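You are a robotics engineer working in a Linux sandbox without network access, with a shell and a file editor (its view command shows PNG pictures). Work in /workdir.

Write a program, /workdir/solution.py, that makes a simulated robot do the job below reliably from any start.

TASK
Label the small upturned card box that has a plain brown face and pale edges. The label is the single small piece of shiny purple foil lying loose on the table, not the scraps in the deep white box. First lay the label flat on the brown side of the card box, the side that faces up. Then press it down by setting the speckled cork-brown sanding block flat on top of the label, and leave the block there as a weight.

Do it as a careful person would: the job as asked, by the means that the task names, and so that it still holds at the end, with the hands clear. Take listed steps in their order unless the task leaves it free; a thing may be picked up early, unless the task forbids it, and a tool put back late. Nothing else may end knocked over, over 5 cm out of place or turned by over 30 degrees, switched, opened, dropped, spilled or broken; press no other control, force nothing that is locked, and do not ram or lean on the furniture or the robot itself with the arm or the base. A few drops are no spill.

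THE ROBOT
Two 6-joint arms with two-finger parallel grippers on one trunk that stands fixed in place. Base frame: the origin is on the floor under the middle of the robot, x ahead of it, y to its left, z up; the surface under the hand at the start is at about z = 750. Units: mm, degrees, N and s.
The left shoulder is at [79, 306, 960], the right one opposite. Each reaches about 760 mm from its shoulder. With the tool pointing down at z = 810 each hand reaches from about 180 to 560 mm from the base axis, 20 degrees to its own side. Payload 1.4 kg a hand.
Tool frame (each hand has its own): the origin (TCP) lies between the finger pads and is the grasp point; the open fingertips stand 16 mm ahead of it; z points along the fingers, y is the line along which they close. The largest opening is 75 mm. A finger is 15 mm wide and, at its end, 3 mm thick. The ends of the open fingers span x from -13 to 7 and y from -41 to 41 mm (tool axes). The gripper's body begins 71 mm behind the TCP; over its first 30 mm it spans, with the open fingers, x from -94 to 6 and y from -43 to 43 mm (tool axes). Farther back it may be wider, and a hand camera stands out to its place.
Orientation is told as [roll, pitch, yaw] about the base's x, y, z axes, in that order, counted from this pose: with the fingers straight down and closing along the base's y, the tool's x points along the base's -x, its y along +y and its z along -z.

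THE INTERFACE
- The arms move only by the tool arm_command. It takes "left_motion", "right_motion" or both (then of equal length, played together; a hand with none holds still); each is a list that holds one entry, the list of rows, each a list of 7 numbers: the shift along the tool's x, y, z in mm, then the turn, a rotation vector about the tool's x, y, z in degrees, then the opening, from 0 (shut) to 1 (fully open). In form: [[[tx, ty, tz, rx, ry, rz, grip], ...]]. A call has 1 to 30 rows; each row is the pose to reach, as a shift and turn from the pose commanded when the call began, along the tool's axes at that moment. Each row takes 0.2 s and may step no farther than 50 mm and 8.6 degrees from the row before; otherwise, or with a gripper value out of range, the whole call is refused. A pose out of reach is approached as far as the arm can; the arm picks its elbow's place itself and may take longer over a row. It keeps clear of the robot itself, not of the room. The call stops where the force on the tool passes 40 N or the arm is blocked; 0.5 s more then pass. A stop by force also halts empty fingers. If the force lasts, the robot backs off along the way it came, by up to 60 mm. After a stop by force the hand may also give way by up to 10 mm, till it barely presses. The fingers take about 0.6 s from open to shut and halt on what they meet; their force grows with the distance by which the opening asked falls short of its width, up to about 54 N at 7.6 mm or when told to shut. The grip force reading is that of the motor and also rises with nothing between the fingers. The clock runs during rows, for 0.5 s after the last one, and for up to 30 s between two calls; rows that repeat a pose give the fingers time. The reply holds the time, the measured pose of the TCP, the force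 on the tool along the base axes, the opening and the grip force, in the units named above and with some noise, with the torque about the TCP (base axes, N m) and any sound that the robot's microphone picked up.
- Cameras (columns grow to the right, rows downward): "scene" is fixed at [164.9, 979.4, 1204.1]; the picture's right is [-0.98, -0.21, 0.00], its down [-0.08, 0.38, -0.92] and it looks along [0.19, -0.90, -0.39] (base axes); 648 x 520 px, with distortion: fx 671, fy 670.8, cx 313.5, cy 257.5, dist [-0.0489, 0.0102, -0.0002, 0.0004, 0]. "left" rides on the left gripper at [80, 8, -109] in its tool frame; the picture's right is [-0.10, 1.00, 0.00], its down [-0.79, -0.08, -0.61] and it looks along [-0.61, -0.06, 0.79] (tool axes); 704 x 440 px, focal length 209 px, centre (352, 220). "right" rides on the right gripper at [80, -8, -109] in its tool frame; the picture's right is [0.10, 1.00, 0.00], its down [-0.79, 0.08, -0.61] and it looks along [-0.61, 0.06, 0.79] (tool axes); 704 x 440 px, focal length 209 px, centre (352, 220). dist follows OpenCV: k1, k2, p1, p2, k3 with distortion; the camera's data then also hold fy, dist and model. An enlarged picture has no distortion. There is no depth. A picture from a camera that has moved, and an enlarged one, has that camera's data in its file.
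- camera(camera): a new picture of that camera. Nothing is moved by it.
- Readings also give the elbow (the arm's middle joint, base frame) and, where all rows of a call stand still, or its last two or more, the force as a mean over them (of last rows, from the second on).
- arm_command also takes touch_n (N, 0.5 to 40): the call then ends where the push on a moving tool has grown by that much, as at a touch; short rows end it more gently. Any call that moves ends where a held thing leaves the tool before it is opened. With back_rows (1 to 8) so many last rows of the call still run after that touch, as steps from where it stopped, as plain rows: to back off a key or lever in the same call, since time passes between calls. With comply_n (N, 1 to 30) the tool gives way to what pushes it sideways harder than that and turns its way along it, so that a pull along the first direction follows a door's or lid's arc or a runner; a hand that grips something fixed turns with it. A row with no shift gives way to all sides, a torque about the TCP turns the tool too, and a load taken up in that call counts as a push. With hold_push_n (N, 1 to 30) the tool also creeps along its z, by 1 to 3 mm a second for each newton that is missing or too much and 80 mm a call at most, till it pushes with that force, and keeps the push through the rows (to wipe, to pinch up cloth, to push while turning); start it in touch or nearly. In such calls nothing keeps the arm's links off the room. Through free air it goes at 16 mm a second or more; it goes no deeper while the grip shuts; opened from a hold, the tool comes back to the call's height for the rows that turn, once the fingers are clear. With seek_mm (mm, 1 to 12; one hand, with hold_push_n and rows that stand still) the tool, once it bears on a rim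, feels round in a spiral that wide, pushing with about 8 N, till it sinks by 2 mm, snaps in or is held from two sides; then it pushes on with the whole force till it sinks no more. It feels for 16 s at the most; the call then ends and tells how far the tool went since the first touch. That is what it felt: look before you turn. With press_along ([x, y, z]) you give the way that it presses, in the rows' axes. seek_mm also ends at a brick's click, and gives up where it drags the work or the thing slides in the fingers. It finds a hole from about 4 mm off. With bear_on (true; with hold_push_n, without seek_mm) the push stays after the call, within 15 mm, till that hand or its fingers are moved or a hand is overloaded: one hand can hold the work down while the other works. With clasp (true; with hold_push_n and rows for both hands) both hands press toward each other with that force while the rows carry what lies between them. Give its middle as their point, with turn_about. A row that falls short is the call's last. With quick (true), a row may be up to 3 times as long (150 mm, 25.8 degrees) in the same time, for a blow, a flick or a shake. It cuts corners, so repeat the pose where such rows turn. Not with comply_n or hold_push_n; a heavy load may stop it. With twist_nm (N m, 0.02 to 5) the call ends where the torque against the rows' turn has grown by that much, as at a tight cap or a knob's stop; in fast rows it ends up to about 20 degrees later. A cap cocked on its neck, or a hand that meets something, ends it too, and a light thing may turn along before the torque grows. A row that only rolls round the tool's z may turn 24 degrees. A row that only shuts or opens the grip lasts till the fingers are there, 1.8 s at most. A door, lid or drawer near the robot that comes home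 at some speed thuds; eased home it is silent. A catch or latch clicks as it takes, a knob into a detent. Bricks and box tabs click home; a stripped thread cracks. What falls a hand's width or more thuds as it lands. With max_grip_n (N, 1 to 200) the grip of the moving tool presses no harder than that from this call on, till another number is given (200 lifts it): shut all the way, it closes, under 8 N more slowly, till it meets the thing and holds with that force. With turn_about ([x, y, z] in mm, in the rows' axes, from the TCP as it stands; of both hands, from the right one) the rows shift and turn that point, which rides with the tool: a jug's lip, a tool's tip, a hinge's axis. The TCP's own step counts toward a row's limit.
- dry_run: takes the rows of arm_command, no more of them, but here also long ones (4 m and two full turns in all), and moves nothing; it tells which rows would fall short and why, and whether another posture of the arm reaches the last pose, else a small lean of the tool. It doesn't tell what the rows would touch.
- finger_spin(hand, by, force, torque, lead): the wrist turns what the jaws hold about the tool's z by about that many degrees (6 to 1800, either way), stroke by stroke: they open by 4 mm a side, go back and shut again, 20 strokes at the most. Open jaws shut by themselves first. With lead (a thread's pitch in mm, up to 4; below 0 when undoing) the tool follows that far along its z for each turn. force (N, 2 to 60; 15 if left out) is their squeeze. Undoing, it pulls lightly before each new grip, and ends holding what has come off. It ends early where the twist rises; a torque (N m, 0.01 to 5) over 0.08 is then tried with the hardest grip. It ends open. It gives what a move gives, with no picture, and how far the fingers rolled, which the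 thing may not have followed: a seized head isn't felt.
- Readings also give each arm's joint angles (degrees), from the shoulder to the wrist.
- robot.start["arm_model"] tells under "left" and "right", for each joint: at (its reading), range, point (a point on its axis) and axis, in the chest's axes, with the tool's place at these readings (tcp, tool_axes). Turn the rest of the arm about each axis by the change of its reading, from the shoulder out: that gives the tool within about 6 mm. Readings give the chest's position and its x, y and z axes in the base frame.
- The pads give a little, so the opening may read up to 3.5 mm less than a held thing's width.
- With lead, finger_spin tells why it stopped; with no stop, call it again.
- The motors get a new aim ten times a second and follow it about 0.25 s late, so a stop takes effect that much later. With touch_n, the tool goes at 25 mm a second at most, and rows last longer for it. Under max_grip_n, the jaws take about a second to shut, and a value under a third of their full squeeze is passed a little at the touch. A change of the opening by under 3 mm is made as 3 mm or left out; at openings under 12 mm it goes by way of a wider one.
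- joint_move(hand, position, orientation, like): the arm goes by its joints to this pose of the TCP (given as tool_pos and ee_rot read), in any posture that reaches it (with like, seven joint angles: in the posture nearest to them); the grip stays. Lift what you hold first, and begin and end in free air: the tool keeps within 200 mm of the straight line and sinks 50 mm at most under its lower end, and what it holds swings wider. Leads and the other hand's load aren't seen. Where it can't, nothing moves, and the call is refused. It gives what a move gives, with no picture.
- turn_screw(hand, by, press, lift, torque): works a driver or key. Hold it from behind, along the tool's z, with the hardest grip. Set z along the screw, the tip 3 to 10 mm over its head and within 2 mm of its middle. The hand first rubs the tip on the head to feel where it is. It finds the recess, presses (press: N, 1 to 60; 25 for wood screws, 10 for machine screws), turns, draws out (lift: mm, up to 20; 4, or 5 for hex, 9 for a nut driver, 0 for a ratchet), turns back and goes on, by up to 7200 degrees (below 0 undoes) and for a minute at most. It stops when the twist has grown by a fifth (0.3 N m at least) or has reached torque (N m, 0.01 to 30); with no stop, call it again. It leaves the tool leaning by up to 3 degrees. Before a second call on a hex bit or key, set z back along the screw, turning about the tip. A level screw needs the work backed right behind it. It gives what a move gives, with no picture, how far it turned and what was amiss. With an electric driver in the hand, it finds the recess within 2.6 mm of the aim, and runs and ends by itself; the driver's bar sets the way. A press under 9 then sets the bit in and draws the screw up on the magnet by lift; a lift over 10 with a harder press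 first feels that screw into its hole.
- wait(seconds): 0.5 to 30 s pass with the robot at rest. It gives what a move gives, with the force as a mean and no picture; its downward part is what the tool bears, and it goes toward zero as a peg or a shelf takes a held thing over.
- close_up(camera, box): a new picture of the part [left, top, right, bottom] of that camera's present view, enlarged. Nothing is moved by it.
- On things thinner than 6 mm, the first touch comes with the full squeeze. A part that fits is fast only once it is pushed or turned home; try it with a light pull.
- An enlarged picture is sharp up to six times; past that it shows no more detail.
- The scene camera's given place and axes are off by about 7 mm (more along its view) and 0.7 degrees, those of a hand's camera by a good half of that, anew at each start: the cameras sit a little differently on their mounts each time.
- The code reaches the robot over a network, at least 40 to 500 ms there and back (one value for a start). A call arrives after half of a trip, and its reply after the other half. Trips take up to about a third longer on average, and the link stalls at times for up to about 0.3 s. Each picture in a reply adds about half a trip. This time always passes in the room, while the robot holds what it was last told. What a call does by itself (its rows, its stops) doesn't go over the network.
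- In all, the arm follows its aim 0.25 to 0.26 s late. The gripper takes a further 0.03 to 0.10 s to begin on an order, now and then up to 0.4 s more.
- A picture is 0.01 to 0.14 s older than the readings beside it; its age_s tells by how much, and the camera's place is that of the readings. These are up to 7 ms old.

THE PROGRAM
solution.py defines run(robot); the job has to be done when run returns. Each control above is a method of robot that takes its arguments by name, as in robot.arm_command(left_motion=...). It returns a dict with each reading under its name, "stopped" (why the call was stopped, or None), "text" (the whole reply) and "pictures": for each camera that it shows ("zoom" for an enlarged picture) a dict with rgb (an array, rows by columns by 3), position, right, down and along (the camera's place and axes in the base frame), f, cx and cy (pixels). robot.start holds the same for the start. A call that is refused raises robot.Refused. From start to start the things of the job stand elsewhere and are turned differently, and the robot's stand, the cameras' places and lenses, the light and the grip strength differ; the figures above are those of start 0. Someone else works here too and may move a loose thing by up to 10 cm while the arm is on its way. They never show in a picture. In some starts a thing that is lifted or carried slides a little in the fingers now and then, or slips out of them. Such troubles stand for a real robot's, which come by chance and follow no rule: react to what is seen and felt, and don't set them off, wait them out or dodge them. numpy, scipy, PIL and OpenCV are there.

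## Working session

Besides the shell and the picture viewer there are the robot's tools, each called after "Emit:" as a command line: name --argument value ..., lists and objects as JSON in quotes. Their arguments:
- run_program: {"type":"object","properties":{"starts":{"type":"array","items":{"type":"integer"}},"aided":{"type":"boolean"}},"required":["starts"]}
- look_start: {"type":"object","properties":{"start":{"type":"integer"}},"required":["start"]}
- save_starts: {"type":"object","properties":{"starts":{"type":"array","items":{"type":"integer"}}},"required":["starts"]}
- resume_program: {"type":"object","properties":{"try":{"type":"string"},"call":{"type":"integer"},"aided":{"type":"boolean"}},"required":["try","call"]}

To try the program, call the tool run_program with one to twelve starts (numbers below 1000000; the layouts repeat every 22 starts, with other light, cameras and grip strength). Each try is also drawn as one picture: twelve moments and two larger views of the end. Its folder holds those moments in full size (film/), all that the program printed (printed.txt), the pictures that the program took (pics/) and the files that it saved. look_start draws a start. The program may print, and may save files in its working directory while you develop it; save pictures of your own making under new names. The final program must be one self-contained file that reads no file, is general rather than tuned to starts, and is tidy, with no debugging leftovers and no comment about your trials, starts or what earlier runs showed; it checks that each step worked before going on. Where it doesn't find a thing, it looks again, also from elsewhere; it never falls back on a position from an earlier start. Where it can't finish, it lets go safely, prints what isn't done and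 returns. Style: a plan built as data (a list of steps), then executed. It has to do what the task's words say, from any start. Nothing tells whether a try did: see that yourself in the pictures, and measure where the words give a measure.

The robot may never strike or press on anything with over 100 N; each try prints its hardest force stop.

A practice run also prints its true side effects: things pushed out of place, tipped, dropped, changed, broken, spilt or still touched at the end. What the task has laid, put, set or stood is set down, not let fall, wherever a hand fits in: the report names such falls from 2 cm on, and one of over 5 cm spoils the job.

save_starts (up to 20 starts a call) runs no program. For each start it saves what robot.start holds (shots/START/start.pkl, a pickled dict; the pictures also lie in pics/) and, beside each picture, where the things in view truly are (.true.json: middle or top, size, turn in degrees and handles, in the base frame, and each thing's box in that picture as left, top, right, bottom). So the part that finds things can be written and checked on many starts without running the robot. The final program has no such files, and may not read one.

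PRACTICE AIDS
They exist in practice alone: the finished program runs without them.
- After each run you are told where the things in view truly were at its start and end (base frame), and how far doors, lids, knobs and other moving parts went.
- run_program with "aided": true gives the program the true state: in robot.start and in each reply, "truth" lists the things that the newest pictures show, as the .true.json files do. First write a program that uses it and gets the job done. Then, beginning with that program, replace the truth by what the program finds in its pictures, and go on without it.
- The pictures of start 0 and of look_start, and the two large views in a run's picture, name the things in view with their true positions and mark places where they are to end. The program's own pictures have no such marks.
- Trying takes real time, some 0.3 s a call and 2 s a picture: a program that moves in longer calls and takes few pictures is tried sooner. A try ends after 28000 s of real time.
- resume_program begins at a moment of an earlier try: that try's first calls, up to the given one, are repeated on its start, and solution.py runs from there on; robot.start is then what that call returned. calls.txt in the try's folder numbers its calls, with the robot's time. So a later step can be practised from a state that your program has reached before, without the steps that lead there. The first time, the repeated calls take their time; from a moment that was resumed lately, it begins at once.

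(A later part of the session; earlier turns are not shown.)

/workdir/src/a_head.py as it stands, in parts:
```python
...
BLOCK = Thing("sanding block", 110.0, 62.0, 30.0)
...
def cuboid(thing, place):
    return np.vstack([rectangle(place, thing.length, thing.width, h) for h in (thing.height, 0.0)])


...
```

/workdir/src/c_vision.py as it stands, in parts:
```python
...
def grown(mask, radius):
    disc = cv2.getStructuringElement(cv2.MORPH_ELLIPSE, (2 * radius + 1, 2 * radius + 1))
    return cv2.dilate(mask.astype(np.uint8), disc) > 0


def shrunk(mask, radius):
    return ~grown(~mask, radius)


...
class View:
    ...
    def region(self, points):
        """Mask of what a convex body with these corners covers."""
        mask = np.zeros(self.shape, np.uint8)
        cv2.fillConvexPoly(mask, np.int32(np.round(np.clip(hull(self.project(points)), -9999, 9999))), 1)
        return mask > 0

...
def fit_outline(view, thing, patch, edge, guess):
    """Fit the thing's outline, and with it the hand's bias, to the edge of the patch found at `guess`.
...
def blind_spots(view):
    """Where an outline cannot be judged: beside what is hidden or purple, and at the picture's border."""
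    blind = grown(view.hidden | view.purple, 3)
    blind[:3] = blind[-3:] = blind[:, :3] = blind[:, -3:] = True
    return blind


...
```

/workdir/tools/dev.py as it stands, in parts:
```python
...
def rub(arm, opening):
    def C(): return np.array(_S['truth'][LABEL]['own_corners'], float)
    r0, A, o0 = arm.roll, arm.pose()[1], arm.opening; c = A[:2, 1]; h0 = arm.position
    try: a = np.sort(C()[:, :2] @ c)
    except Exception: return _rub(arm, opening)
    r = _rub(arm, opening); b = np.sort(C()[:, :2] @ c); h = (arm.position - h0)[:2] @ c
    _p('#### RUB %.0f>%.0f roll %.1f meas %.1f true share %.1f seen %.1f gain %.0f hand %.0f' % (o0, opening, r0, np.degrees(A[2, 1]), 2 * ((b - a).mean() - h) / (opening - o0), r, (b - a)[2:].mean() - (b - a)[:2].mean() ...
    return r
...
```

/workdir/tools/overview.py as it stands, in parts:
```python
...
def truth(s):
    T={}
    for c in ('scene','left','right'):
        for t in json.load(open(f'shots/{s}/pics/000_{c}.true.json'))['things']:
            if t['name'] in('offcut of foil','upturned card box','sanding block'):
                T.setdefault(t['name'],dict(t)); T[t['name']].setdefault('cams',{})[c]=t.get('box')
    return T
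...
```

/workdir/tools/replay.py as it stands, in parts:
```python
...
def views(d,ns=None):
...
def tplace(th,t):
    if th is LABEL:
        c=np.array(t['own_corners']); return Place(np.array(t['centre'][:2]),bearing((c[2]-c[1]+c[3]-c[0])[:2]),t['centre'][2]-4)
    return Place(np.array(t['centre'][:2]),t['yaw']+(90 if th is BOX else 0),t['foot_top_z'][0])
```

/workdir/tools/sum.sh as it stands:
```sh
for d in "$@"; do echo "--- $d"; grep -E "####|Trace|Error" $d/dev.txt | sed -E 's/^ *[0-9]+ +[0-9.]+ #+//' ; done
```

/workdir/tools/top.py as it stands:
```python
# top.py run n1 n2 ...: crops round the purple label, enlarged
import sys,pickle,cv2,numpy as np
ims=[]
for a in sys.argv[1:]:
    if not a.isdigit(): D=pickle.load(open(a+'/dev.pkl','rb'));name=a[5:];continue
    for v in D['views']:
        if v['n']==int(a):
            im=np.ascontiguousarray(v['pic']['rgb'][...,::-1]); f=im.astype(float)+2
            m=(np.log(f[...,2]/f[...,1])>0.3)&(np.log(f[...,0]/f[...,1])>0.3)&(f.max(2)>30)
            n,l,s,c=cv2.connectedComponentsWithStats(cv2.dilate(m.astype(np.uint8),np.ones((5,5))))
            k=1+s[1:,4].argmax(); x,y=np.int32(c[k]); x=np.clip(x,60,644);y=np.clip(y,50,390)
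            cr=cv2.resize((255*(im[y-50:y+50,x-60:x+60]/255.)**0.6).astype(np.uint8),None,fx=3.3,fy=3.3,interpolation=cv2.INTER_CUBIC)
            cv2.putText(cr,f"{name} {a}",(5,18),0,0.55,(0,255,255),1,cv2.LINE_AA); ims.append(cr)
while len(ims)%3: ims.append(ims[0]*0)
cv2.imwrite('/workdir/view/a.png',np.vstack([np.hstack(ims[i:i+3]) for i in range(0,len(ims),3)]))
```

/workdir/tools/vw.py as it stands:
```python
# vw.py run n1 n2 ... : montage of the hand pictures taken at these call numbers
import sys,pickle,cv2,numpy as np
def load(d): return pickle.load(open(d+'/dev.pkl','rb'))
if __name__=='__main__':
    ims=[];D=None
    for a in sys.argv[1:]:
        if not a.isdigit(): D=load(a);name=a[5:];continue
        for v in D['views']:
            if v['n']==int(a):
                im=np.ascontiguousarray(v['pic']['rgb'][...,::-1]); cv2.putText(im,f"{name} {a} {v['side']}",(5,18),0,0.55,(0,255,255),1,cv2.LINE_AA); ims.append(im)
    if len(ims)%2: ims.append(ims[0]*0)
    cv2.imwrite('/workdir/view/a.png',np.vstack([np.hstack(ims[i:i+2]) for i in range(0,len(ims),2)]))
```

Emit:
run_program --starts '[49,50,51,53,54,46,47]' --aided true

```text
start 49: the program ran to its end; ended at 122 s after 78 calls; force stops 0; side effects: none; picture: runs/043_start49/film.png
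truly, at the start (base frame, mm): offcut of foil middle [275.0, 5.0, 754.0], its own corners [[233.0, 11.0, 761.0], [256.0, -31.0, 754.0], [317.0, 0.0, 756.0], [292.0, 41.0, 760.0]], 100% lying open; upturned card box middle [261.0, 242.0, 784.0], turned -111.0 degrees; sanding block middle [366.0, -82.0, 765.0], turned 2.0 degrees; swivel lid middle [447.0, 143.0, 780.0], turned to 128.7 degrees (shut 0.0, open 135.0); wooden pot middle [390.0, -12.0, 758.0], turned -50.0 degrees; wooden box middle [269.0, 430.0, 846.0], turned 159.0 degrees; wooden pot lid middle [507.0, -187.0, 782.0], turned -108.0 degrees; wooden pot middle [448.0, 78.0, 761.0], turned -80.0 degrees; swivel lid middle [273.0, 446.0, 851.0], turned to -0.0 degrees (shut 0.0, open 135.0); swivel lid middle [397.0, 456.0, 866.0], turned to -0.0 degrees (shut 0.0, open 135.0); wooden box middle [450.0, 55.0, 763.0], turned -86.0 degrees; wooden box middle [397.0, 456.0, 849.0], turned -157.0 degrees; wooden pot middle [536.0, -200.0, 783.0], turned 123.0 degrees; wooden pot middle [535.0, -186.0, 762.0], turned 165.0 degrees; wooden box middle [310.0, 477.0, 823.0], turned -70.0 degrees; wooden pot middle [503.0, -277.0, 780.0], turned -95.0 degrees
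truly, at the end (base frame, mm): upturned card box middle [261.0, 242.0, 784.0], turned -111.0 degrees; sanding block middle [267.0, 247.0, 834.0], turned -26.0 degrees; wooden box middle [269.0, 430.0, 846.0], turned 159.0 degrees; free end of the tape middle [233.0, -378.0, 828.0], slid to 0.0 (shut 0.0, open 45.0); swivel lid middle [273.0, 446.0, 851.0], turned to -0.0 degrees (shut 0.0, open 135.0); tape roll middle [317.0, -376.0, 808.0], turned to 0.0 degrees (shut 0.0, open 360.0); swivel lid middle [397.0, 456.0, 866.0], turned to -0.0 degrees (shut 0.0, open 135.0); wooden box middle [310.0, 477.0, 823.0], turned -70.0 degrees; swivel lid middle [206.0, 462.0, 810.0], turned to -0.0 degrees (shut 0.0, open 135.0); wooden box middle [397.0, 456.0, 849.0], turned -157.0 degrees; red tape dispenser middle [305.0, -376.0, 798.0], turned -88.0 degrees; swivel lid middle [386.0, 490.0, 833.0], turned to -0.0 degrees (shut 0.0, open 135.0); wooden box middle [376.0, 516.0, 849.0], turned -158.0 degrees; wooden box middle [386.0, 490.0, 816.0], turned 14.0 degrees; small patterned box middle [282.0, -447.0, 758.0], turned -92.0 degrees; swivel lid middle [393.0, 453.0, 785.0], turned to 0.0 degrees (shut 0.0, open 135.0)
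truly, parts that move: swivel lid turns from 0 (shut) to 135 (open) degrees: 128.7 at the start, 128.7 to 128.7 on the way, 128.7 at the end; swivel lid turns from 0 (shut) to 135 (open) degrees: -0 at the start, -0 to -0 on the way, -0 at the end; swivel lid turns from 0 (shut) to 135 (open) degrees: -0 at the start, -0 to -0 on the way, -0 at the end; swivel lid turns from 0 (shut) to 135 (open) degrees: 0 at the start, 0 to 0 on the way, 0 at the end; swivel lid turns from 0 (shut) to 135 (open) degrees: -0 at the start, -0 to -0 on the way, -0 at the end; free end of the tape slides from 0 (shut) to 45 (open) mm: 0 at the start, 0 to 0 on the way, 0 at the end; tape roll turns from 0 (shut) to 360 (open) degrees: 0 at the start, 0 to 0 on the way, 0 at the end; swivel lid turns from 0 (shut) to 135 (open) degrees: -0 at the start, -0 to -0 on the way, -0 at the end
Done: the label lies on the box, under the sanding block.

start 50: the program ran to its end; ended at 738 s after 459 calls; force stops 0; side effects: none; picture: runs/043_start50/film.png
truly, at the start (base frame, mm): offcut of foil middle [375.0, 55.0, 754.0], its own corners [[333.0, 61.0, 761.0], [356.0, 19.0, 754.0], [417.0, 50.0, 756.0], [392.0, 91.0, 760.0]], 100% lying open; upturned card box middle [331.0, 193.0, 784.0], turned -100.0 degrees; sanding block middle [356.0, -131.0, 765.0], turned -11.0 degrees; free end of the tape middle [333.0, -328.0, 828.0], slid to 0.0 (shut 0.0, open 45.0); wooden box middle [369.0, 480.0, 846.0], turned 159.0 degrees; wooden pot middle [490.0, 38.0, 758.0], turned -50.0 degrees; swivel lid middle [547.0, 193.0, 780.0], turned to 128.7 degrees (shut 0.0, open 135.0); swivel lid middle [373.0, 496.0, 851.0], turned to -0.0 degrees (shut 0.0,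 open 135.0); tape roll middle [417.0, -326.0, 808.0], turned to 0.0 degrees (shut 0.0, open 360.0); red tape dispenser middle [405.0, -326.0, 798.0], turned -89.0 degrees; wooden pot middle [548.0, 128.0, 761.0], turned -80.0 degrees; swivel lid middle [306.0, 512.0, 810.0], turned to -0.0 degrees (shut 0.0, open 135.0); wooden box middle [550.0, 105.0, 763.0], turned -86.0 degrees; wooden box middle [410.0, 527.0, 823.0], turned -70.0 degrees; swivel lid middle [497.0, 506.0, 866.0], turned to -0.0 degrees (shut 0.0, open 135.0); wooden box middle [497.0, 506.0, 849.0], turned -157.0 degrees
truly, at the end (base frame, mm): offcut of foil middle [323.0, 191.0, 822.0], its own corners [[293.0, 216.0, 827.0], [298.0, 169.0, 820.0], [350.0, 164.0, 827.0], [357.0, 212.0, 825.0]], 98% lying open; upturned card box middle [332.0, 194.0, 784.0], turned -100.0 degrees; sanding block middle [356.0, -131.0, 765.0], turned -11.0 degrees; free end of the tape middle [333.0, -328.0, 828.0], slid to 0.0 (shut 0.0, open 45.0); wooden box middle [369.0, 480.0, 846.0], turned 159.0 degrees; swivel lid middle [373.0, 496.0, 851.0], turned to -0.0 degrees (shut 0.0, open 135.0); tape roll middle [417.0, -326.0, 808.0], turned to 0.0 degrees (shut 0.0, open 360.0); swivel lid middle [306.0, 512.0, 810.0], turned to -0.0 degrees (shut 0.0, open 135.0); red tape dispenser middle [405.0, -326.0, 798.0], turned -89.0 degrees; wooden box middle [307.0, 528.0, 809.0], turned 169.0 degrees; small patterned box middle [382.0, -397.0, 758.0], turned -92.0 degrees; swivel lid middle [308.0, 546.0, 809.0], turned to 0.0 degrees (shut 0.0, open 135.0); wooden box middle [410.0, 527.0, 823.0], turned -70.0 degrees; swivel lid middle [340.0, 571.0, 827.0], turned to -0.0 degrees (shut 0.0, open 135.0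); wooden box middle [356.0, 573.0, 827.0], turned -82.0 degrees; red gift box lid middle [386.0, -516.0, 783.0], turned -93.0 degrees
truly, parts that move: free end of the tape slides from 0 (shut) to 45 (open) mm: 0 at the start, 0 to 0 on the way, 0 at the end; swivel lid turns from 0 (shut) to 135 (open) degrees: 128.7 at the start, 128.7 to 128.7 on the way, 128.7 at the end; swivel lid turns from 0 (shut) to 135 (open) degrees: -0 at the start, -0 to -0 on the way, -0 at the end; tape roll turns from 0 (shut) to 360 (open) degrees: 0 at the start, 0 to 0 on the way, 0 at the end; swivel lid turns from 0 (shut) to 135 (open) degrees: -0 at the start, -0 to -0 on the way, -0 at the end; swivel lid turns from 0 (shut) to 135 (open) degrees: -0 at the start, -0 to -0 on the way, -0 at the end; swivel lid turns from 0 (shut) to 135 (open) degrees: 128.7 at the start, -0 to 128.7 on the way, -0 at the end; swivel lid turns from 0 (shut) to 135 (open) degrees: 0 at the start, 0 to 0 on the way, 0 at the end
bring the block within reach: the sanding block is not where it seemed to be
bring the block within reach: the sanding block is not where it seemed to be
bring the block within reach: the sanding block is not where it seemed to be
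bring the block within reach: the sanding block is not where it seemed to be
bring the block within reach: the sanding block is not where it seemed to be
bring the block within reach: the sanding block is not where it seemed to be
bring the block within reach: the sanding block is not where it seemed to be
bring the block within reach: the sanding block is not where it seemed to be
bring the block within reach: the sanding block is not where it seemed to be
bring the block within reach: the sanding block is not where it seemed to be
bring the block within reach: the sanding block is not where it seemed to be
bring the block within reach: the sanding block is not where it seemed to be
bring the block within reach: the sanding block is not where it seemed to be
Not done: bring the block within reach; pick up the block; set the block on the label; take the hands clear

start 51: the program ran to its end; ended at 334 s after 233 calls; force stops 0; side effects: none; picture: runs/043_start51/film.png
truly, at the start (base frame, mm): offcut of foil middle [325.0, 205.0, 754.0], its own corners [[283.0, 211.0, 761.0], [306.0, 169.0, 754.0], [367.0, 200.0, 756.0], [342.0, 241.0, 760.0]], 100% lying open; upturned card box middle [301.0, 296.0, 784.0], turned -75.0 degrees; sanding block middle [433.0, 61.0, 765.0], turned -20.0 degrees; free end of the tape middle [283.0, -178.0, 828.0], slid to 0.0 (shut 0.0, open 45.0); tape roll middle [367.0, -176.0, 808.0], turned to 0.0 degrees (shut 0.0, open 360.0); red tape dispenser middle [355.0, -176.0, 798.0], turned -89.0 degrees; swivel lid middle [498.0, 343.0, 780.0], turned to 128.7 degrees (shut 0.0, open 135.0); wooden box middle [319.0, 630.0, 846.0], turned 159.0 degrees; swivel lid middle [323.0, 646.0, 851.0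], turned to -0.0 degrees (shut 0.0, open 135.0); wooden pot middle [498.0, 278.0, 761.0], turned -80.0 degrees; wooden pot middle [440.0, 188.0, 758.0], turned -50.0 degrees; wooden box middle [500.0, 255.0, 763.0], turned -86.0 degrees; swivel lid middle [256.0, 662.0, 810.0], turned to -0.0 degrees (shut 0.0, open 135.0); small patterned box middle [332.0, -247.0, 758.0], turned -92.0 degrees; wooden box middle [360.0, 677.0, 823.0], turned -70.0 degrees; swivel lid middle [447.0, 656.0, 866.0], turned to -0.0 degrees (shut 0.0, open 135.0)
truly, at the end (base frame, mm): upturned card box middle [302.0, 298.0, 784.0], turned -75.0 degrees; sanding block middle [303.0, 294.0, 834.0], turned 18.0 degrees; red gift box lid middle [336.0, -366.0, 783.0], turned -93.0 degrees; free end of the tape middle [283.0, -178.0, 828.0], slid to 0.0 (shut 0.0, open 45.0); small patterned box middle [332.0, -247.0, 758.0], turned -92.0 degrees; offcut of foil middle [511.0, -316.0, 933.0], its own corners [[472.0, -277.0, 920.0], [499.0, -371.0, 932.0], [552.0, -355.0, 946.0], [526.0, -263.0, 927.0]], 100% lying open; tape roll middle [367.0, -176.0, 808.0], turned to 0.0 degrees (shut 0.0, open 360.0); ball of spoilt foil middle [499.0, -256.0, 910.0], turned 98.0 degrees; ball of spoilt foil middle [520.0, -303.0, 911.0], turned -168.0 degrees; red tape dispenser middle [355.0, -176.0, 798.0], turned -89.0 degrees; ball of spoilt foil middle [548.0, -243.0, 910.0], turned 51.0 degrees; swivel lid middle [498.0, 343.0, 780.0], turned to 128.7 degrees (shut 0.0, open 135.0); wooden pot middle [440.0, 188.0, 758.0], turned -50.0 degrees; wooden box middle [319.0, 630.0, 846.0], turned 159.0 degrees; lattice lid middle [365.0, -568.0, 784.0], turned to -0.0 degrees (shut 0.0, open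 100.0); wooden pot middle [498.0, 278.0, 761.0], turned -80.0 degrees
truly, parts that move: free end of the tape slides from 0 (shut) to 45 (open) mm: 0 at the start, 0 to 0 on the way, 0 at the end; tape roll turns from 0 (shut) to 360 (open) degrees: 0 at the start, 0 to 0 on the way, 0 at the end; swivel lid turns from 0 (shut) to 135 (open) degrees: 128.7 at the start, 128.7 to 128.7 on the way, 128.7 at the end; swivel lid turns from 0 (shut) to 135 (open) degrees: -0 at the start, -0 to -0 on the way, -0 at the end; swivel lid turns from 0 (shut) to 135 (open) degrees: -0 at the start, -0 to -0 on the way, -0 at the end; swivel lid turns from 0 (shut) to 135 (open) degrees: -0 at the start, -0 to -0 on the way, -0 at the end; swivel lid turns from 0 (shut) to 135 (open) degrees: 128.7 at the start, 128.7 to 128.7 on the way, 128.7 at the end; lattice lid turns from 0 (shut) to 100 (open) degrees: -0 at the start, -0 to -0 on the way, -0 at the end
Done: the label lies on the box, under the sanding block.

start 53: the program ran to its end; ended at 168 s after 114 calls; force stops 0; side effects: none; picture: runs/043_start53/film.png
truly, at the start (base frame, mm): offcut of foil middle [325.0, 205.0, 754.0], its own corners [[283.0, 211.0, 761.0], [306.0, 169.0, 754.0], [367.0, 200.0, 756.0], [342.0, 241.0, 760.0]], 100% lying open; upturned card box middle [356.0, 365.0, 784.0], turned 0.0 degrees; sanding block middle [440.0, 97.0, 765.0], turned 10.0 degrees; free end of the tape middle [283.0, -178.0, 828.0], slid to 0.0 (shut 0.0, open 45.0); tape roll middle [367.0, -176.0, 808.0], turned to 0.0 degrees (shut 0.0, open 360.0); red tape dispenser middle [355.0, -176.0, 798.0], turned -89.0 degrees; swivel lid middle [498.0, 343.0, 780.0], turned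 to 128.7 degrees (shut 0.0, open 135.0); wooden pot middle [440.0, 188.0, 758.0], turned -50.0 degrees; wooden pot middle [498.0, 278.0, 761.0], turned -80.0 degrees; wooden box middle [500.0, 255.0, 763.0], turned -86.0 degrees; wooden pot lid middle [557.0, 12.0, 782.0], turned -108.0 degrees; small patterned box middle [332.0, -247.0, 758.0], turned -92.0 degrees; wooden pot middle [552.0, -77.0, 780.0], turned -95.0 degrees; wooden box middle [319.0, 630.0, 846.0], turned 159.0 degrees; wooden pot middle [586.0, 0.0, 783.0], turned 123.0 degrees; swivel lid middle [323.0, 646.0, 851.0], turned to -0.0 degrees (shut 0.0, open 135.0)
truly, at the end (base frame, mm): upturned card box middle [356.0, 365.0, 784.0], turned 0.0 degrees; sanding block middle [353.0, 354.0, 834.0], turned -91.0 degrees; red gift box lid middle [336.0, -366.0, 783.0], turned -93.0 degrees; free end of the tape middle [283.0, -178.0, 828.0], slid to 0.0 (shut 0.0, open 45.0); ball of spoilt foil middle [497.0, -345.0, 911.0], turned -74.0 degrees; small patterned box middle [332.0, -247.0, 758.0], turned -92.0 degrees; tape roll middle [367.0, -176.0, 808.0], turned to 0.0 degrees (shut 0.0, open 360.0); offcut of foil middle [511.0, -316.0, 933.0], its own corners [[472.0, -277.0, 920.0], [499.0, -371.0, 932.0], [552.0, -355.0, 946.0], [526.0, -263.0, 927.0]], 100% lying open; ball of spoilt foil middle [499.0, -256.0, 910.0], turned 98.0 degrees; ball of spoilt foil middle [516.0, -393.0, 910.0], turned 67.0 degrees; red tape dispenser middle [355.0, -176.0, 798.0], turned -89.0 degrees; offcut of foil middle [553.0, -385.0, 932.0], its own corners [[503.0, -369.0, 933.0], [519.0, -421.0, 938.0], [603.0, -399.0, 938.0], [587.0, -348.0, 932.0]], 100% lying open; ball of spoilt foil middle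 [548.0, -243.0, 910.0], turned 51.0 degrees; swivel lid middle [498.0, 343.0, 780.0], turned to 128.7 degrees (shut 0.0, open 135.0); lattice lid middle [365.0, -568.0, 784.0], turned to -0.0 degrees (shut 0.0, open 100.0); wooden pot middle [440.0, 188.0, 758.0], turned -50.0 degrees
truly, parts that move: free end of the tape slides from 0 (shut) to 45 (open) mm: 0 at the start, 0 to 0 on the way, 0 at the end; tape roll turns from 0 (shut) to 360 (open) degrees: 0 at the start, 0 to 0 on the way, 0 at the end; swivel lid turns from 0 (shut) to 135 (open) degrees: 128.7 at the start, 128.7 to 128.7 on the way, 128.7 at the end; swivel lid turns from 0 (shut) to 135 (open) degrees: -0 at the start, -0 to -0 on the way, -0 at the end; swivel lid turns from 0 (shut) to 135 (open) degrees: 128.7 at the start, 128.7 to 128.7 on the way, 128.7 at the end; lattice lid turns from 0 (shut) to 100 (open) degrees: -0 at the start, -0 to -0 on the way, -0 at the end
Done: the label lies on the box, under the sanding block.

start 54: the program ran to its end; ended at 229 s after 116 calls; force stops 0; side effects: none; picture: runs/043_start54/film.png
truly, at the start (base frame, mm): offcut of foil middle [325.0, 205.0, 754.0], its own corners [[283.0, 211.0, 761.0], [306.0, 169.0, 754.0], [367.0, 200.0, 756.0], [342.0, 241.0, 760.0]], 100% lying open; upturned card box middle [387.0, 345.0, 784.0], turned -107.0 degrees; sanding block middle [343.0, 82.0, 765.0], turned 80.0 degrees; free end of the tape middle [283.0, -178.0, 828.0], slid to 0.0 (shut 0.0, open 45.0); wooden pot middle [440.0, 188.0, 758.0], turned -50.0 degrees; tape roll middle [367.0, -176.0, 808.0], turned to 0.0 degrees (shut 0.0, open 360.0); red tape dispenser middle [355.0, -176.0, 798.0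], turned -88.0 degrees; swivel lid middle [497.0, 343.0, 780.0], turned to 128.7 degrees (shut 0.0, open 135.0); wooden box middle [500.0, 255.0, 763.0], turned -86.0 degrees; small patterned box middle [332.0, -247.0, 758.0], turned -92.0 degrees; wooden pot middle [586.0, 0.0, 783.0], turned 123.0 degrees; wooden pot middle [498.0, 278.0, 761.0], turned -80.0 degrees; wooden box middle [319.0, 630.0, 846.0], turned 159.0 degrees; ball of spoilt foil middle [499.0, -256.0, 910.0], turned 98.0 degrees; wooden pot lid middle [621.0, 11.0, 783.0], turned -85.0 degrees; swivel lid middle [323.0, 646.0, 851.0], turned to -0.0 degrees (shut 0.0, open 135.0)
truly, at the end (base frame, mm): upturned card box middle [387.0, 344.0, 784.0], turned -107.0 degrees; sanding block middle [380.0, 346.0, 834.0], turned 146.0 degrees; red gift box lid middle [336.0, -366.0, 783.0], turned -93.0 degrees; free end of the tape middle [283.0, -178.0, 828.0], slid to 0.0 (shut 0.0, open 45.0); ball of spoilt foil middle [497.0, -344.0, 911.0], turned -74.0 degrees; offcut of foil middle [512.0, -316.0, 933.0], its own corners [[472.0, -277.0, 920.0], [499.0, -371.0, 932.0], [552.0, -355.0, 946.0], [526.0, -263.0, 927.0]], 100% lying open; small patterned box middle [332.0, -247.0, 758.0], turned -92.0 degrees; ball of spoilt foil middle [499.0, -256.0, 910.0], turned 98.0 degrees; tape roll middle [367.0, -176.0, 808.0], turned to 0.0 degrees (shut 0.0, open 360.0); red tape dispenser middle [355.0, -176.0, 798.0], turned -88.0 degrees; ball of spoilt foil middle [549.0, -352.0, 910.0], turned -27.0 degrees; offcut of foil middle [553.0, -385.0, 932.0], its own corners [[503.0, -369.0, 933.0], [519.0, -421.0, 938.0], [603.0, -398.0, 938.0], [587.0, -348.0, 932.0]], 100% lying open; ball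 of spoilt foil middle [548.0, -243.0, 910.0], turned 51.0 degrees; swivel lid middle [498.0, 343.0, 780.0], turned to 128.7 degrees (shut 0.0, open 135.0); wooden pot middle [440.0, 188.0, 758.0], turned -50.0 degrees; lattice lid middle [365.0, -568.0, 784.0], turned to -0.0 degrees (shut 0.0, open 100.0)
truly, parts that move: free end of the tape slides from 0 (shut) to 45 (open) mm: 0 at the start, 0 to 0 on the way, 0 at the end; tape roll turns from 0 (shut) to 360 (open) degrees: 0 at the start, 0 to 0 on the way, 0 at the end; swivel lid turns from 0 (shut) to 135 (open) degrees: 128.7 at the start, 128.7 to 128.7 on the way, 128.7 at the end; swivel lid turns from 0 (shut) to 135 (open) degrees: -0 at the start, -0 to -0 on the way, -0 at the end; swivel lid turns from 0 (shut) to 135 (open) degrees: 128.7 at the start, 128.7 to 128.7 on the way, 128.7 at the end; lattice lid turns from 0 (shut) to 100 (open) degrees: -0 at the start, -0 to -0 on the way, -0 at the end
Done: the label lies on the box, under the sanding block.

start 46: the program ran to its end; ended at 512 s after 253 calls; force stops 0; side effects: none; picture: runs/043_start46/film.png
truly, at the start (base frame, mm): offcut of foil middle [375.0, 155.0, 754.0], its own corners [[333.0, 161.0, 761.0], [356.0, 119.0, 754.0], [417.0, 150.0, 756.0], [392.0, 191.0, 760.0]], 100% lying open; upturned card box middle [433.0, 331.0, 784.0], turned 101.0 degrees; sanding block middle [450.0, -41.0, 765.0], turned -135.0 degrees; free end of the tape middle [333.0, -228.0, 828.0], slid to 0.0 (shut 0.0, open 45.0); tape roll middle [417.0, -226.0, 808.0], turned to 0.0 degrees (shut 0.0, open 360.0); red tape dispenser middle [405.0, -226.0, 798.0], turned -89.0 degrees; wooden box middle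 [369.0, 580.0, 846.0], turned 159.0 degrees; swivel lid middle [373.0, 596.0, 851.0], turned to -0.0 degrees (shut 0.0, open 135.0); swivel lid middle [548.0, 293.0, 780.0], turned to 128.7 degrees (shut 0.0, open 135.0); swivel lid middle [306.0, 612.0, 810.0], turned to -0.0 degrees (shut 0.0, open 135.0); wooden pot middle [490.0, 138.0, 758.0], turned -50.0 degrees; small patterned box middle [382.0, -297.0, 758.0], turned -92.0 degrees; wooden pot middle [548.0, 228.0, 761.0], turned -80.0 degrees; wooden box middle [307.0, 628.0, 809.0], turned 169.0 degrees; swivel lid middle [497.0, 606.0, 866.0], turned to -0.0 degrees (shut 0.0, open 135.0); wooden box middle [550.0, 205.0, 763.0], turned -86.0 degrees
truly, at the end (base frame, mm): upturned card box middle [435.0, 333.0, 784.0], turned 101.0 degrees; sanding block middle [445.0, 336.0, 834.0], turned -170.0 degrees; free end of the tape middle [333.0, -228.0, 828.0], slid to 0.0 (shut 0.0, open 45.0); red gift box lid middle [386.0, -416.0, 783.0], turned -93.0 degrees; tape roll middle [417.0, -226.0, 808.0], turned to 0.0 degrees (shut 0.0, open 360.0); small patterned box middle [382.0, -297.0, 758.0], turned -92.0 degrees; red tape dispenser middle [405.0, -226.0, 798.0], turned -89.0 degrees; wooden box middle [369.0, 580.0, 846.0], turned 159.0 degrees; ball of spoilt foil middle [549.0, -306.0, 910.0], turned 98.0 degrees; swivel lid middle [373.0, 596.0, 851.0], turned to -0.0 degrees (shut 0.0, open 135.0); swivel lid middle [306.0, 612.0, 810.0], turned to -0.0 degrees (shut 0.0, open 135.0); wooden box middle [307.0, 628.0, 809.0], turned 169.0 degrees; swivel lid middle [308.0, 646.0, 809.0], turned to 0.0 degrees (shut 0.0, open 135.0); swivel lid middle [548.0, 293.0, 780.0], turned to 128.7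 degrees (shut 0.0, open 135.0); wooden box middle [410.0, 627.0, 823.0], turned -70.0 degrees; wooden box middle [309.0, 662.0, 809.0], turned 173.0 degrees
truly, parts that move: free end of the tape slides from 0 (shut) to 45 (open) mm: 0 at the start, 0 to 0 on the way, 0 at the end; tape roll turns from 0 (shut) to 360 (open) degrees: 0 at the start, 0 to 0 on the way, 0 at the end; swivel lid turns from 0 (shut) to 135 (open) degrees: -0 at the start, -0 to -0 on the way, -0 at the end; swivel lid turns from 0 (shut) to 135 (open) degrees: 128.7 at the start, 128.7 to 128.7 on the way, 128.7 at the end; swivel lid turns from 0 (shut) to 135 (open) degrees: -0 at the start, -0 to -0 on the way, -0 at the end; swivel lid turns from 0 (shut) to 135 (open) degrees: -0 at the start, -0 to -0 on the way, -0 at the end; swivel lid turns from 0 (shut) to 135 (open) degrees: 128.7 at the start, -0 to 128.7 on the way, 128.7 at the end; swivel lid turns from 0 (shut) to 135 (open) degrees: 0 at the start, 0 to 0 on the way, 0 at the end
pick up the block: the left hand cannot get at the sanding block
pick up the block: the left hand cannot get at the sanding block
set the block on the label: the left arm cannot get near [ 453.  335.  871.]
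Done: the label lies on the box, under the sanding block.

start 47: the program ran to its end; ended at 199 s after 108 calls; force stops 0; side effects: none; picture: runs/043_start47/film.png
truly, at the start (base frame, mm): offcut of foil middle [425.0, 105.0, 754.0], its own corners [[383.0, 111.0, 761.0], [406.0, 69.0, 754.0], [467.0, 100.0, 756.0], [442.0, 141.0, 760.0]], 100% lying open; upturned card box middle [443.0, 364.0, 784.0], turned 34.0 degrees; sanding block middle [474.0, -93.0, 765.0], turned -74.0 degrees; wooden box middle [419.0, 530.0, 846.0], turned 159.0 degrees; swivel lid middle [423.0, 546.0, 851.0], turned to -0.0 degrees (shut 0.0, open 135.0); free end of the tape middle [383.0, -278.0, 828.0], slid to 0.0 (shut 0.0, open 45.0); swivel lid middle [356.0, 562.0, 810.0], turned to -0.0 degrees (shut 0.0, open 135.0); wooden box middle [357.0, 578.0, 809.0], turned 169.0 degrees; wooden pot middle [540.0, 88.0, 758.0], turned -50.0 degrees; swivel lid middle [358.0, 596.0, 809.0], turned to 0.0 degrees (shut 0.0, open 135.0); swivel lid middle [598.0, 243.0, 780.0], turned to 128.7 degrees (shut 0.0, open 135.0); tape roll middle [467.0, -276.0, 808.0], turned to 0.0 degrees (shut 0.0, open 360.0); wooden box middle [460.0, 577.0, 823.0], turned -70.0 degrees; red tape dispenser middle [455.0, -276.0, 798.0], turned -89.0 degrees; wooden box middle [359.0, 612.0, 809.0], turned 173.0 degrees; swivel lid middle [390.0, 621.0, 827.0], turned to -0.0 degrees (shut 0.0, open 135.0)
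truly, at the end (base frame, mm): upturned card box middle [443.0, 364.0, 784.0], turned 34.0 degrees; sanding block middle [445.0, 365.0, 834.0], turned -59.0 degrees; free end of the tape middle [383.0, -278.0, 828.0], slid to 0.0 (shut 0.0, open 45.0); tape roll middle [467.0, -276.0, 808.0], turned to 0.0 degrees (shut 0.0, open 360.0); small patterned box middle [432.0, -347.0, 758.0], turned -92.0 degrees; wooden box middle [419.0, 530.0, 846.0], turned 159.0 degrees; red tape dispenser middle [455.0, -276.0, 798.0], turned -89.0 degrees; red gift box lid middle [436.0, -466.0, 783.0], turned -93.0 degrees; swivel lid middle [356.0, 562.0, 810.0], turned to -0.0 degrees (shut 0.0, open 135.0); wooden box middle [357.0, 578.0, 809.0], turned 169.0 degrees; wooden box middle [547.0, 556.0, 849.0], turned -157.0 degrees; swivel lid middle [598.0, 243.0, 780.0], turned to 128.7 degrees (shut 0.0, open 135.0); ribbon reel middle [633.0, -368.0, 774.0], turned -90.0 degrees; wooden pot middle [598.0, 178.0, 761.0], turned -80.0 degrees; wooden pot middle [540.0, 88.0, 758.0], turned -50.0 degrees; lattice lid middle [465.0, -669.0, 784.0], turned to -0.0 degrees (shut 0.0, open 100.0)
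truly, parts that move: swivel lid turns from 0 (shut) to 135 (open) degrees: -0 at the start, -0 to -0 on the way, -0 at the end; free end of the tape slides from 0 (shut) to 45 (open) mm: 0 at the start, 0 to 0 on the way, 0 at the end; swivel lid turns from 0 (shut) to 135 (open) degrees: -0 at the start, -0 to -0 on the way, -0 at the end; swivel lid turns from 0 (shut) to 135 (open) degrees: 0 at the start, 0 to 0 on the way, 0 at the end; swivel lid turns from 0 (shut) to 135 (open) degrees: 128.7 at the start, 128.7 to 128.7 on the way, 128.7 at the end; tape roll turns from 0 (shut) to 360 (open) degrees: 0 at the start, 0 to 0 on the way, 0 at the end; swivel lid turns from 0 (shut) to 135 (open) degrees: -0 at the start, -0 to -0 on the way, -0 at the end; swivel lid turns from 0 (shut) to 135 (open) degrees: -0 at the start, -0 to -0 on the way, -0 at the end
Done: the label lies on the box, under the sanding block.
```

```bash
cd /workdir; sh tools/sum.sh runs/043* | grep -E "^---|END|RESYNC|!!!|Error|smoo" | uniq | sed -E 's/ z\[[^]]*\]//; s/ ft\[.*//; s/#### //; s/true share/t/' | cut -c1-130 | grep -v "not where it seemed"; n=$(grep -n "===== bring the block" runs/043_start50/dev.txt | head -1 | cut -d: -f1); head -3 runs/043_start50/dev.txt | cut -c1-200; sed -n "$n,+28p" runs/043_start50/dev.txt | sed -E 's/ sd .*//; s/ err.*//' | cut -c1-150
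```

```text
--- runs/043_start46
 smoo foil[448, 338, 821] L51/62 W46/48 y8 o0.90 
!!!!! pick up the block Setback('the left hand cannot get at the sanding block') foil[448, 338, 821] L51/62 W46/48 y8 o0.90
!!!!! set the block on the label Setback('the left arm cannot get near [ 453.  335.  871.]') foil[448, 338, 821] L51/62 W46/48 y8 
 END t512 foil[447, 339, 819] L48/64 W46/49 y7 o0.92 card[435.0, 333.0, 784.0] y101.0
--- runs/043_start47
 smoo foil[444, 367, 823] L60/51 W48/45 y121 o0.94 
 END t199 foil[443, 368, 819] L67/58 W50/49 y124 o1.00 card[443.0, 364.0, 784.0] y34.0
--- runs/043_start49
 smoo foil[269, 240, 822] L65/60 W47/46 y158 o1.00 
 END t122 foil[268, 241, 819] L69/63 W49/50 y167 o1.00 card[261.0, 242.0, 784.0] y-111.0
--- runs/043_start50
 smoo foil[323, 191, 822] L64/52 W47/49 y-4 o0.98 
 END t738 foil[323, 191, 822] L64/52 W47/49 y-4 o0.98 card[332.0, 194.0, 784.0] y-100.0
--- runs/043_start51
 smoo foil[299, 297, 821] L30/18 W44/47 y10 o0.50 
 END t334 foil[300, 298, 819] L30/17 W45/47 y12 o0.49 card[302.0, 298.0, 784.0] y-75.0
--- runs/043_start53
 smoo foil[357, 353, 822] L63/50 W48/47 y89 o0.86 
 END t168 foil[357, 354, 819] L65/49 W49/48 y89 o0.90 card[356.0, 365.0, 784.0] y0.0
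--- runs/043_start54
 smoo foil[384, 345, 822] L61/60 W46/47 y149 o0.95 
 END t229 foil[385, 345, 819] L65/62 W48/50 y149 o1.00 card[387.0, 344.0, 784.0] y-107.0
  0   0.0 r LOOK  card[ 4.3  3.3 -1.1] sand[ 0.6  0.2 -0.8] labe[ 1.8  0.3 -2.1] len66 o0.94 | b [-1.7 -0.8  0.1] sd [ 0.4  0.4  1.9] tw0.0 m [ 2.1 -1.8 -5.5] 1 
  0   0.0 l LOOK  card[-0.4 -0.5 -2. ] sand[ -6.5 -14.3  -2. ] labe[-4.4 -6.  -0.5] len68 o0.97 | b [-2.8 -0.5  1.5] sd [ 0.6  0.6  1.6] tw0.0 m [ 2.4  0.3 -2.1] 1 
  0   0.0 ===== find the card box
 71 129.2 ===== bring the block within reach
 72 131.4 l move [ 319.5  158.3  975. ] y-98 p0 v36
 73 136.9 l move [ 260.  340.  975.] y0 p0 v36
 74 139.9 r move [ 364.8 -136.6  864. ] y28 p0 v36
 75 139.9 r LOOK  card[-1.4  5.  -0.2] labe[ 0.2  5.1  7.1]^ len61 o0.88 | b [-1.3 -1.2 -2.2]
 76 141.5 r move [ 404.5 -115.4  864. ] y28 p0 v36
 77 141.5 r LOOK  card[-0.7  3.1 -0.2] labe[ 1.   3.   5.5]^ len61 o0.90 | b [-1.3 -1.4 -2.6]
 78 144.0 r move [ 382.9 -202.8  975. ] y28 p0 v36
 79 146.4 r move [ 260. -330.  975.] y0 p0 v36
 80 148.4 l move [ 330.  230.  950.] y-14 p0 v36
 81 148.4 l LOOK  card[-0.  -3.4 -2.8] sand[ -6.2 -11.4  -1.8] labe[-0.4 -1.7 -4.3]^ len63 o0.89 | b [-2.5 -0.6  2.1]
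 82 150.3 l move [ 329.2  229.9  975. ] y-14 p0 v36
 83 152.3 l move [ 260.  340.  975.] y0 p0 v36
 84 155.3 r move [ 371.7 -130.5  864. ] y29 p0 v36
 85 155.3 r LOOK  card[-1.5  4.5 -0. ] labe[-0.   4.4  6.4]^ len61 o0.89 | b [-1.2 -1.4 -3.4]
 86 157.1 r move [ 411.3 -109.   864. ] y29 p0 v36
 87 157.1 r LOOK  card[ 1.9  3.7 -0.6] labe[ 3.5  4.6  5.8]^ len62 o0.91 | b [-1.2 -1.3 -3.3]
 88 159.9 r move [ 382.7 -213.7  975. ] y28 p0 v36
 89 162.1 r move [ 260. -330.  975.] y0 p0 v36
 90 164.1 l move [ 330.  230.  950.] y-14 p0 v36
 91 164.1 l LOOK  card[-0.3 -3.8 -2.1] sand[ -7.3 -14.7  -1.9] labe[-1.1 -2.5 -4.5]^ len63 o0.90 | b [-2.7 -0.6  2.2]
 92 165.8 l move [ 331.1  229.6  975. ] y-14 p0 v36
 93 167.8 l move [ 260.  340.  975.] y-0 p0 v36
 94 170.8 r move [ 370.8 -133.9  864. ] y28 p0 v36
 95 170.8 r LOOK  card[ 1.6  5.  -0.6] labe[ 3.3  4.9  6.1]^ len61 o0.89 | b [-1.1 -1.4 -3.7]
 96 172.4 r move [ 410.5 -112.8  864. ] y28 p0 v36
 97 172.4 r LOOK  card[ 1.5  3.5 -0.6] labe[ 3.7  4.8  7.6]^ len61 o0.90 | b [-1.2 -1.4 -3.4]
 97 172.4 ####!!!!! bring the block within reach Setback('the sanding block is not where it seemed to be') foil[323, 191, 822] L64/52 W47/49 y-4 z[7, 
 97 172.4 ===== bring the block within reach
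```

```bash
cd /workdir; cat tools/replay.py; python3 tools/vw.py runs/043_start50 75 77; grep RUB runs/043_start51/dev.txt | sed -E 's/ z\[[^]]*\]//; s/#### //; s/true share/t/' | cut -c1-130
```

```text
import sys,pickle,copy,time
exec(''.join(open(f'/workdir/src/{n}.py').read() for n in('a_head','b_arm','c_vision','d_job')))
np.set_printoptions(precision=1,suppress=True,linewidth=200,sign=' ')
TH={t.name:t for t in(BOX,BLOCK,LABEL)}
class Fake:
    def __init__(s,start): s.start=start
def views(d,ns=None):
    D=pickle.load(open(d+'/dev.pkl','rb')); A={h:Arm(Fake(D['start']),h) for h in('left','right')}
    for v in D['views']:
        if ns and v['n'] not in ns: continue
        a=A[v['side']]; a.joints=v['joints']; a.width=v['width']; a.pitch=v['pitch']; a.white=v['white']
        a.load=TH.get(v['load']); a.hold=v['hold'] and Hold(*v['hold']); a.calibration.__dict__.update(copy.deepcopy(v['cal'])); a.calibration.sightings={}
        view=View(a,v['pic']); view.rec=v; view.places={TH[k]:Place(*p) for k,p in v['places'].items()}
        view.truth={TH[k]:t for k,t in v['truth'].items()}
        yield view
def tplace(th,t):
    if th is LABEL:
        c=np.array(t['own_corners']); return Place(np.array(t['centre'][:2]),bearing((c[2]-c[1]+c[3]-c[0])[:2]),t['centre'][2]-4)
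    return Place(np.array(t['centre'][:2]),t['yaw']+(90 if th is BOX else 0),t['foot_top_z'][0])
 14  20.1 RUB 28>16 roll -0.6 meas -0.6 t 0.4 seen 1.0 gain -1 hand 1 foil[324, 204, 753] L67/64 W49/37 y31 o1.00
 20  30.5 RUB 28>16 roll -0.0 meas -0.0 t -0.2 seen 1.0 gain -14 hand -0 foil[326, 206, 754] L51/50 W47/39 y32 o0.80
 25  35.0 RUB 28>16 roll 0.5 meas 0.4 t -0.1 seen -0.6 gain -11 hand -2 foil[326, 207, 755] L44/40 W46/42 y31 o0.64
 30  39.8 RUB 28>16 roll 0.3 meas 0.5 t -0.4 seen -0.1 gain -15 hand -2 foil[323, 206, 756] L33/24 W48/44 y32 o0.51
 33  41.6 RUB 16>0 roll 0.3 meas 0.3 t 0.4 seen -0.1 gain -5 hand 0 foil[323, 205, 756] L28/19 W44/42 y29 o0.38
 48  62.2 RUB 12>36 roll 0.3 meas 0.2 t 1.1 seen 0.7 gain -3 hand 0 foil[308, 297, 825] L31/26 W45/42 y19 o0.46
 68  91.0 RUB 14>34 roll 0.7 meas 0.7 t 1.1 seen 0.9 gain 0 hand -2 foil[318, 299, 825] L32/26 W44/49 y16 o0.46
104 145.0 RUB 14>34 roll 1.2 meas 1.1 t -0.9 seen -1.0 gain -0 hand -1 foil[295, 304, 822] L29/19 W44/41 y13 o0.47
122 172.4 RUB 14>34 roll 0.9 meas 0.8 t 1.0 seen 0.6 gain 1 hand -1 foil[306, 300, 821] L31/17 W45/44 y4 o0.45
140 199.6 RUB 14>34 roll 1.1 meas 1.0 t -0.7 seen -0.9 gain -0 hand -0 foil[299, 305, 821] L30/18 W44/43 y2 o0.44
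164 233.5 RUB 14>34 roll 0.8 meas 0.8 t 0.9 seen 0.7 gain 0 hand -2 foil[307, 306, 821] L32/17 W45/47 y9 o0.52
182 261.1 RUB 14>34 roll 1.0 meas 1.0 t -0.1 seen -0.5 gain 1 hand -0 foil[303, 311, 821] L31/18 W45/46 y11 o0.46
```

View /workdir/view/a.png

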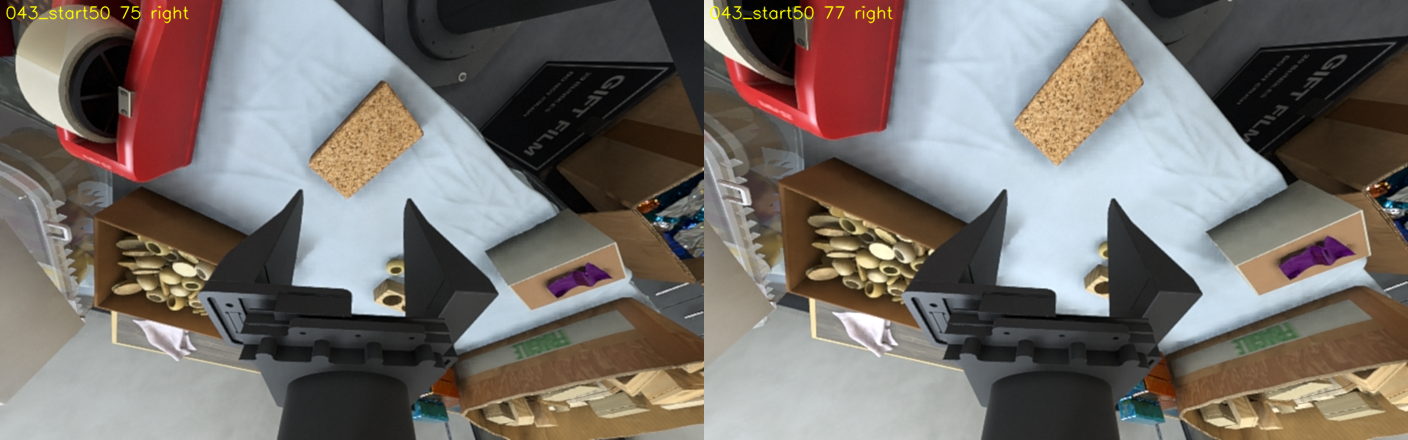

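```bash
cd /workdir; python3 - <<'E'
import sys; sys.path.insert(0,'tools')
from replay import *
for v in views('runs/043_start50',[0,75,77,81]):
    p=tplace(BLOCK,v.truth[BLOCK]); m=shrunk(v.region(cuboid(BLOCK,p)),5)
    rgb=cv2.GaussianBlur(v.rec['pic']['rgb'].astype(np.float32),(0,0),0.8)+2; raw=rgb.copy(); rgb/=v.arm.white
    r,g,b=np.log(rgb).transpose(2,0,1)
    q=lambda x:np.round(np.percentile(x[m],[5,50,95]),2).tolist()
    print(v.rec['n'],v.arm.side,'white',v.arm.white,'rb',q(r-b),'rg',q(r-g),'gb',q(g-b),'brown %.2f spk %.2f'%(v.brown[m].mean(),v.speckled[m].mean()))
    patch=grown(shrunk(v.brown&~v.hidden,1),1); edge=grown(v.pale,3)&~blind_spots(v)
    f=fit_outline(v,BLOCK,patch,edge,p); print('   ',f and (f.place,f.support,f.doubt), 'pale ring', v.pale[grown(m,14)&~grown(m,10)].mean())
E
python3 tools/top.py runs/043_start51 12 14 18 20 23 25
```

```text
0 right white [ 211.9  230.   242.6] rb [0.63, 0.71, 0.78] rg [0.27, 0.3, 0.32] gb [0.36, 0.42, 0.46] brown 0.97 spk 0.97
    (Place(xy=array([ 359.6, -135.2]), yaw=np.float64(-11.928870545240288), z=750.0), np.float64(1.0), np.float64(0.0)) pale ring 0.9672818791946308
0 left white [ 213.   208.6  203.2] rb [-0.01, 0.72, 0.86] rg [0.0, 0.3, 0.36] gb [-0.01, 0.42, 0.51] brown 0.79 spk 0.79
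    (Place(xy=array([ 352.2, -152. ]), yaw=np.float64(-13.78814594847613), z=750.0), np.float64(0.8169014084507042), np.float64(0.0)) pale ring 0.8831269349845201
75 right white [ 188.4  204.5  216.1] rb [0.65, 0.74, 0.83] rg [0.27, 0.31, 0.34] gb [0.38, 0.43, 0.49] brown 1.00 spk 1.00
    (Place(xy=array([ 353.6, -129.8]), yaw=np.float64(-11.353332189972424), z=750.0), np.float64(0.9777777777777777), np.float64(0.022222222222222223)) pale ring 1.0
77 right white [ 201.2  218.3  230.7] rb [0.65, 0.75, 0.87] rg [0.27, 0.31, 0.36] gb [0.38, 0.44, 0.51] brown 1.00 spk 1.00
    (Place(xy=array([ 355.1, -130.4]), yaw=np.float64(-11.144215775905913), z=750.0), np.float64(0.8055555555555556), np.float64(0.19444444444444445)) pale ring 1.0
81 left white [ 207.6  202.9  197.4] rb [0.32, 0.77, 0.91] rg [0.17, 0.32, 0.4] gb [0.15, 0.44, 0.53] brown 0.94 spk 0.94
    (Place(xy=array([ 344.7, -134.7]), yaw=np.float64(-13.371790864680126), z=750.0), np.float64(0.6239316239316239), np.float64(0.28205128205128205)) pale ring 0.9381139489194499
```

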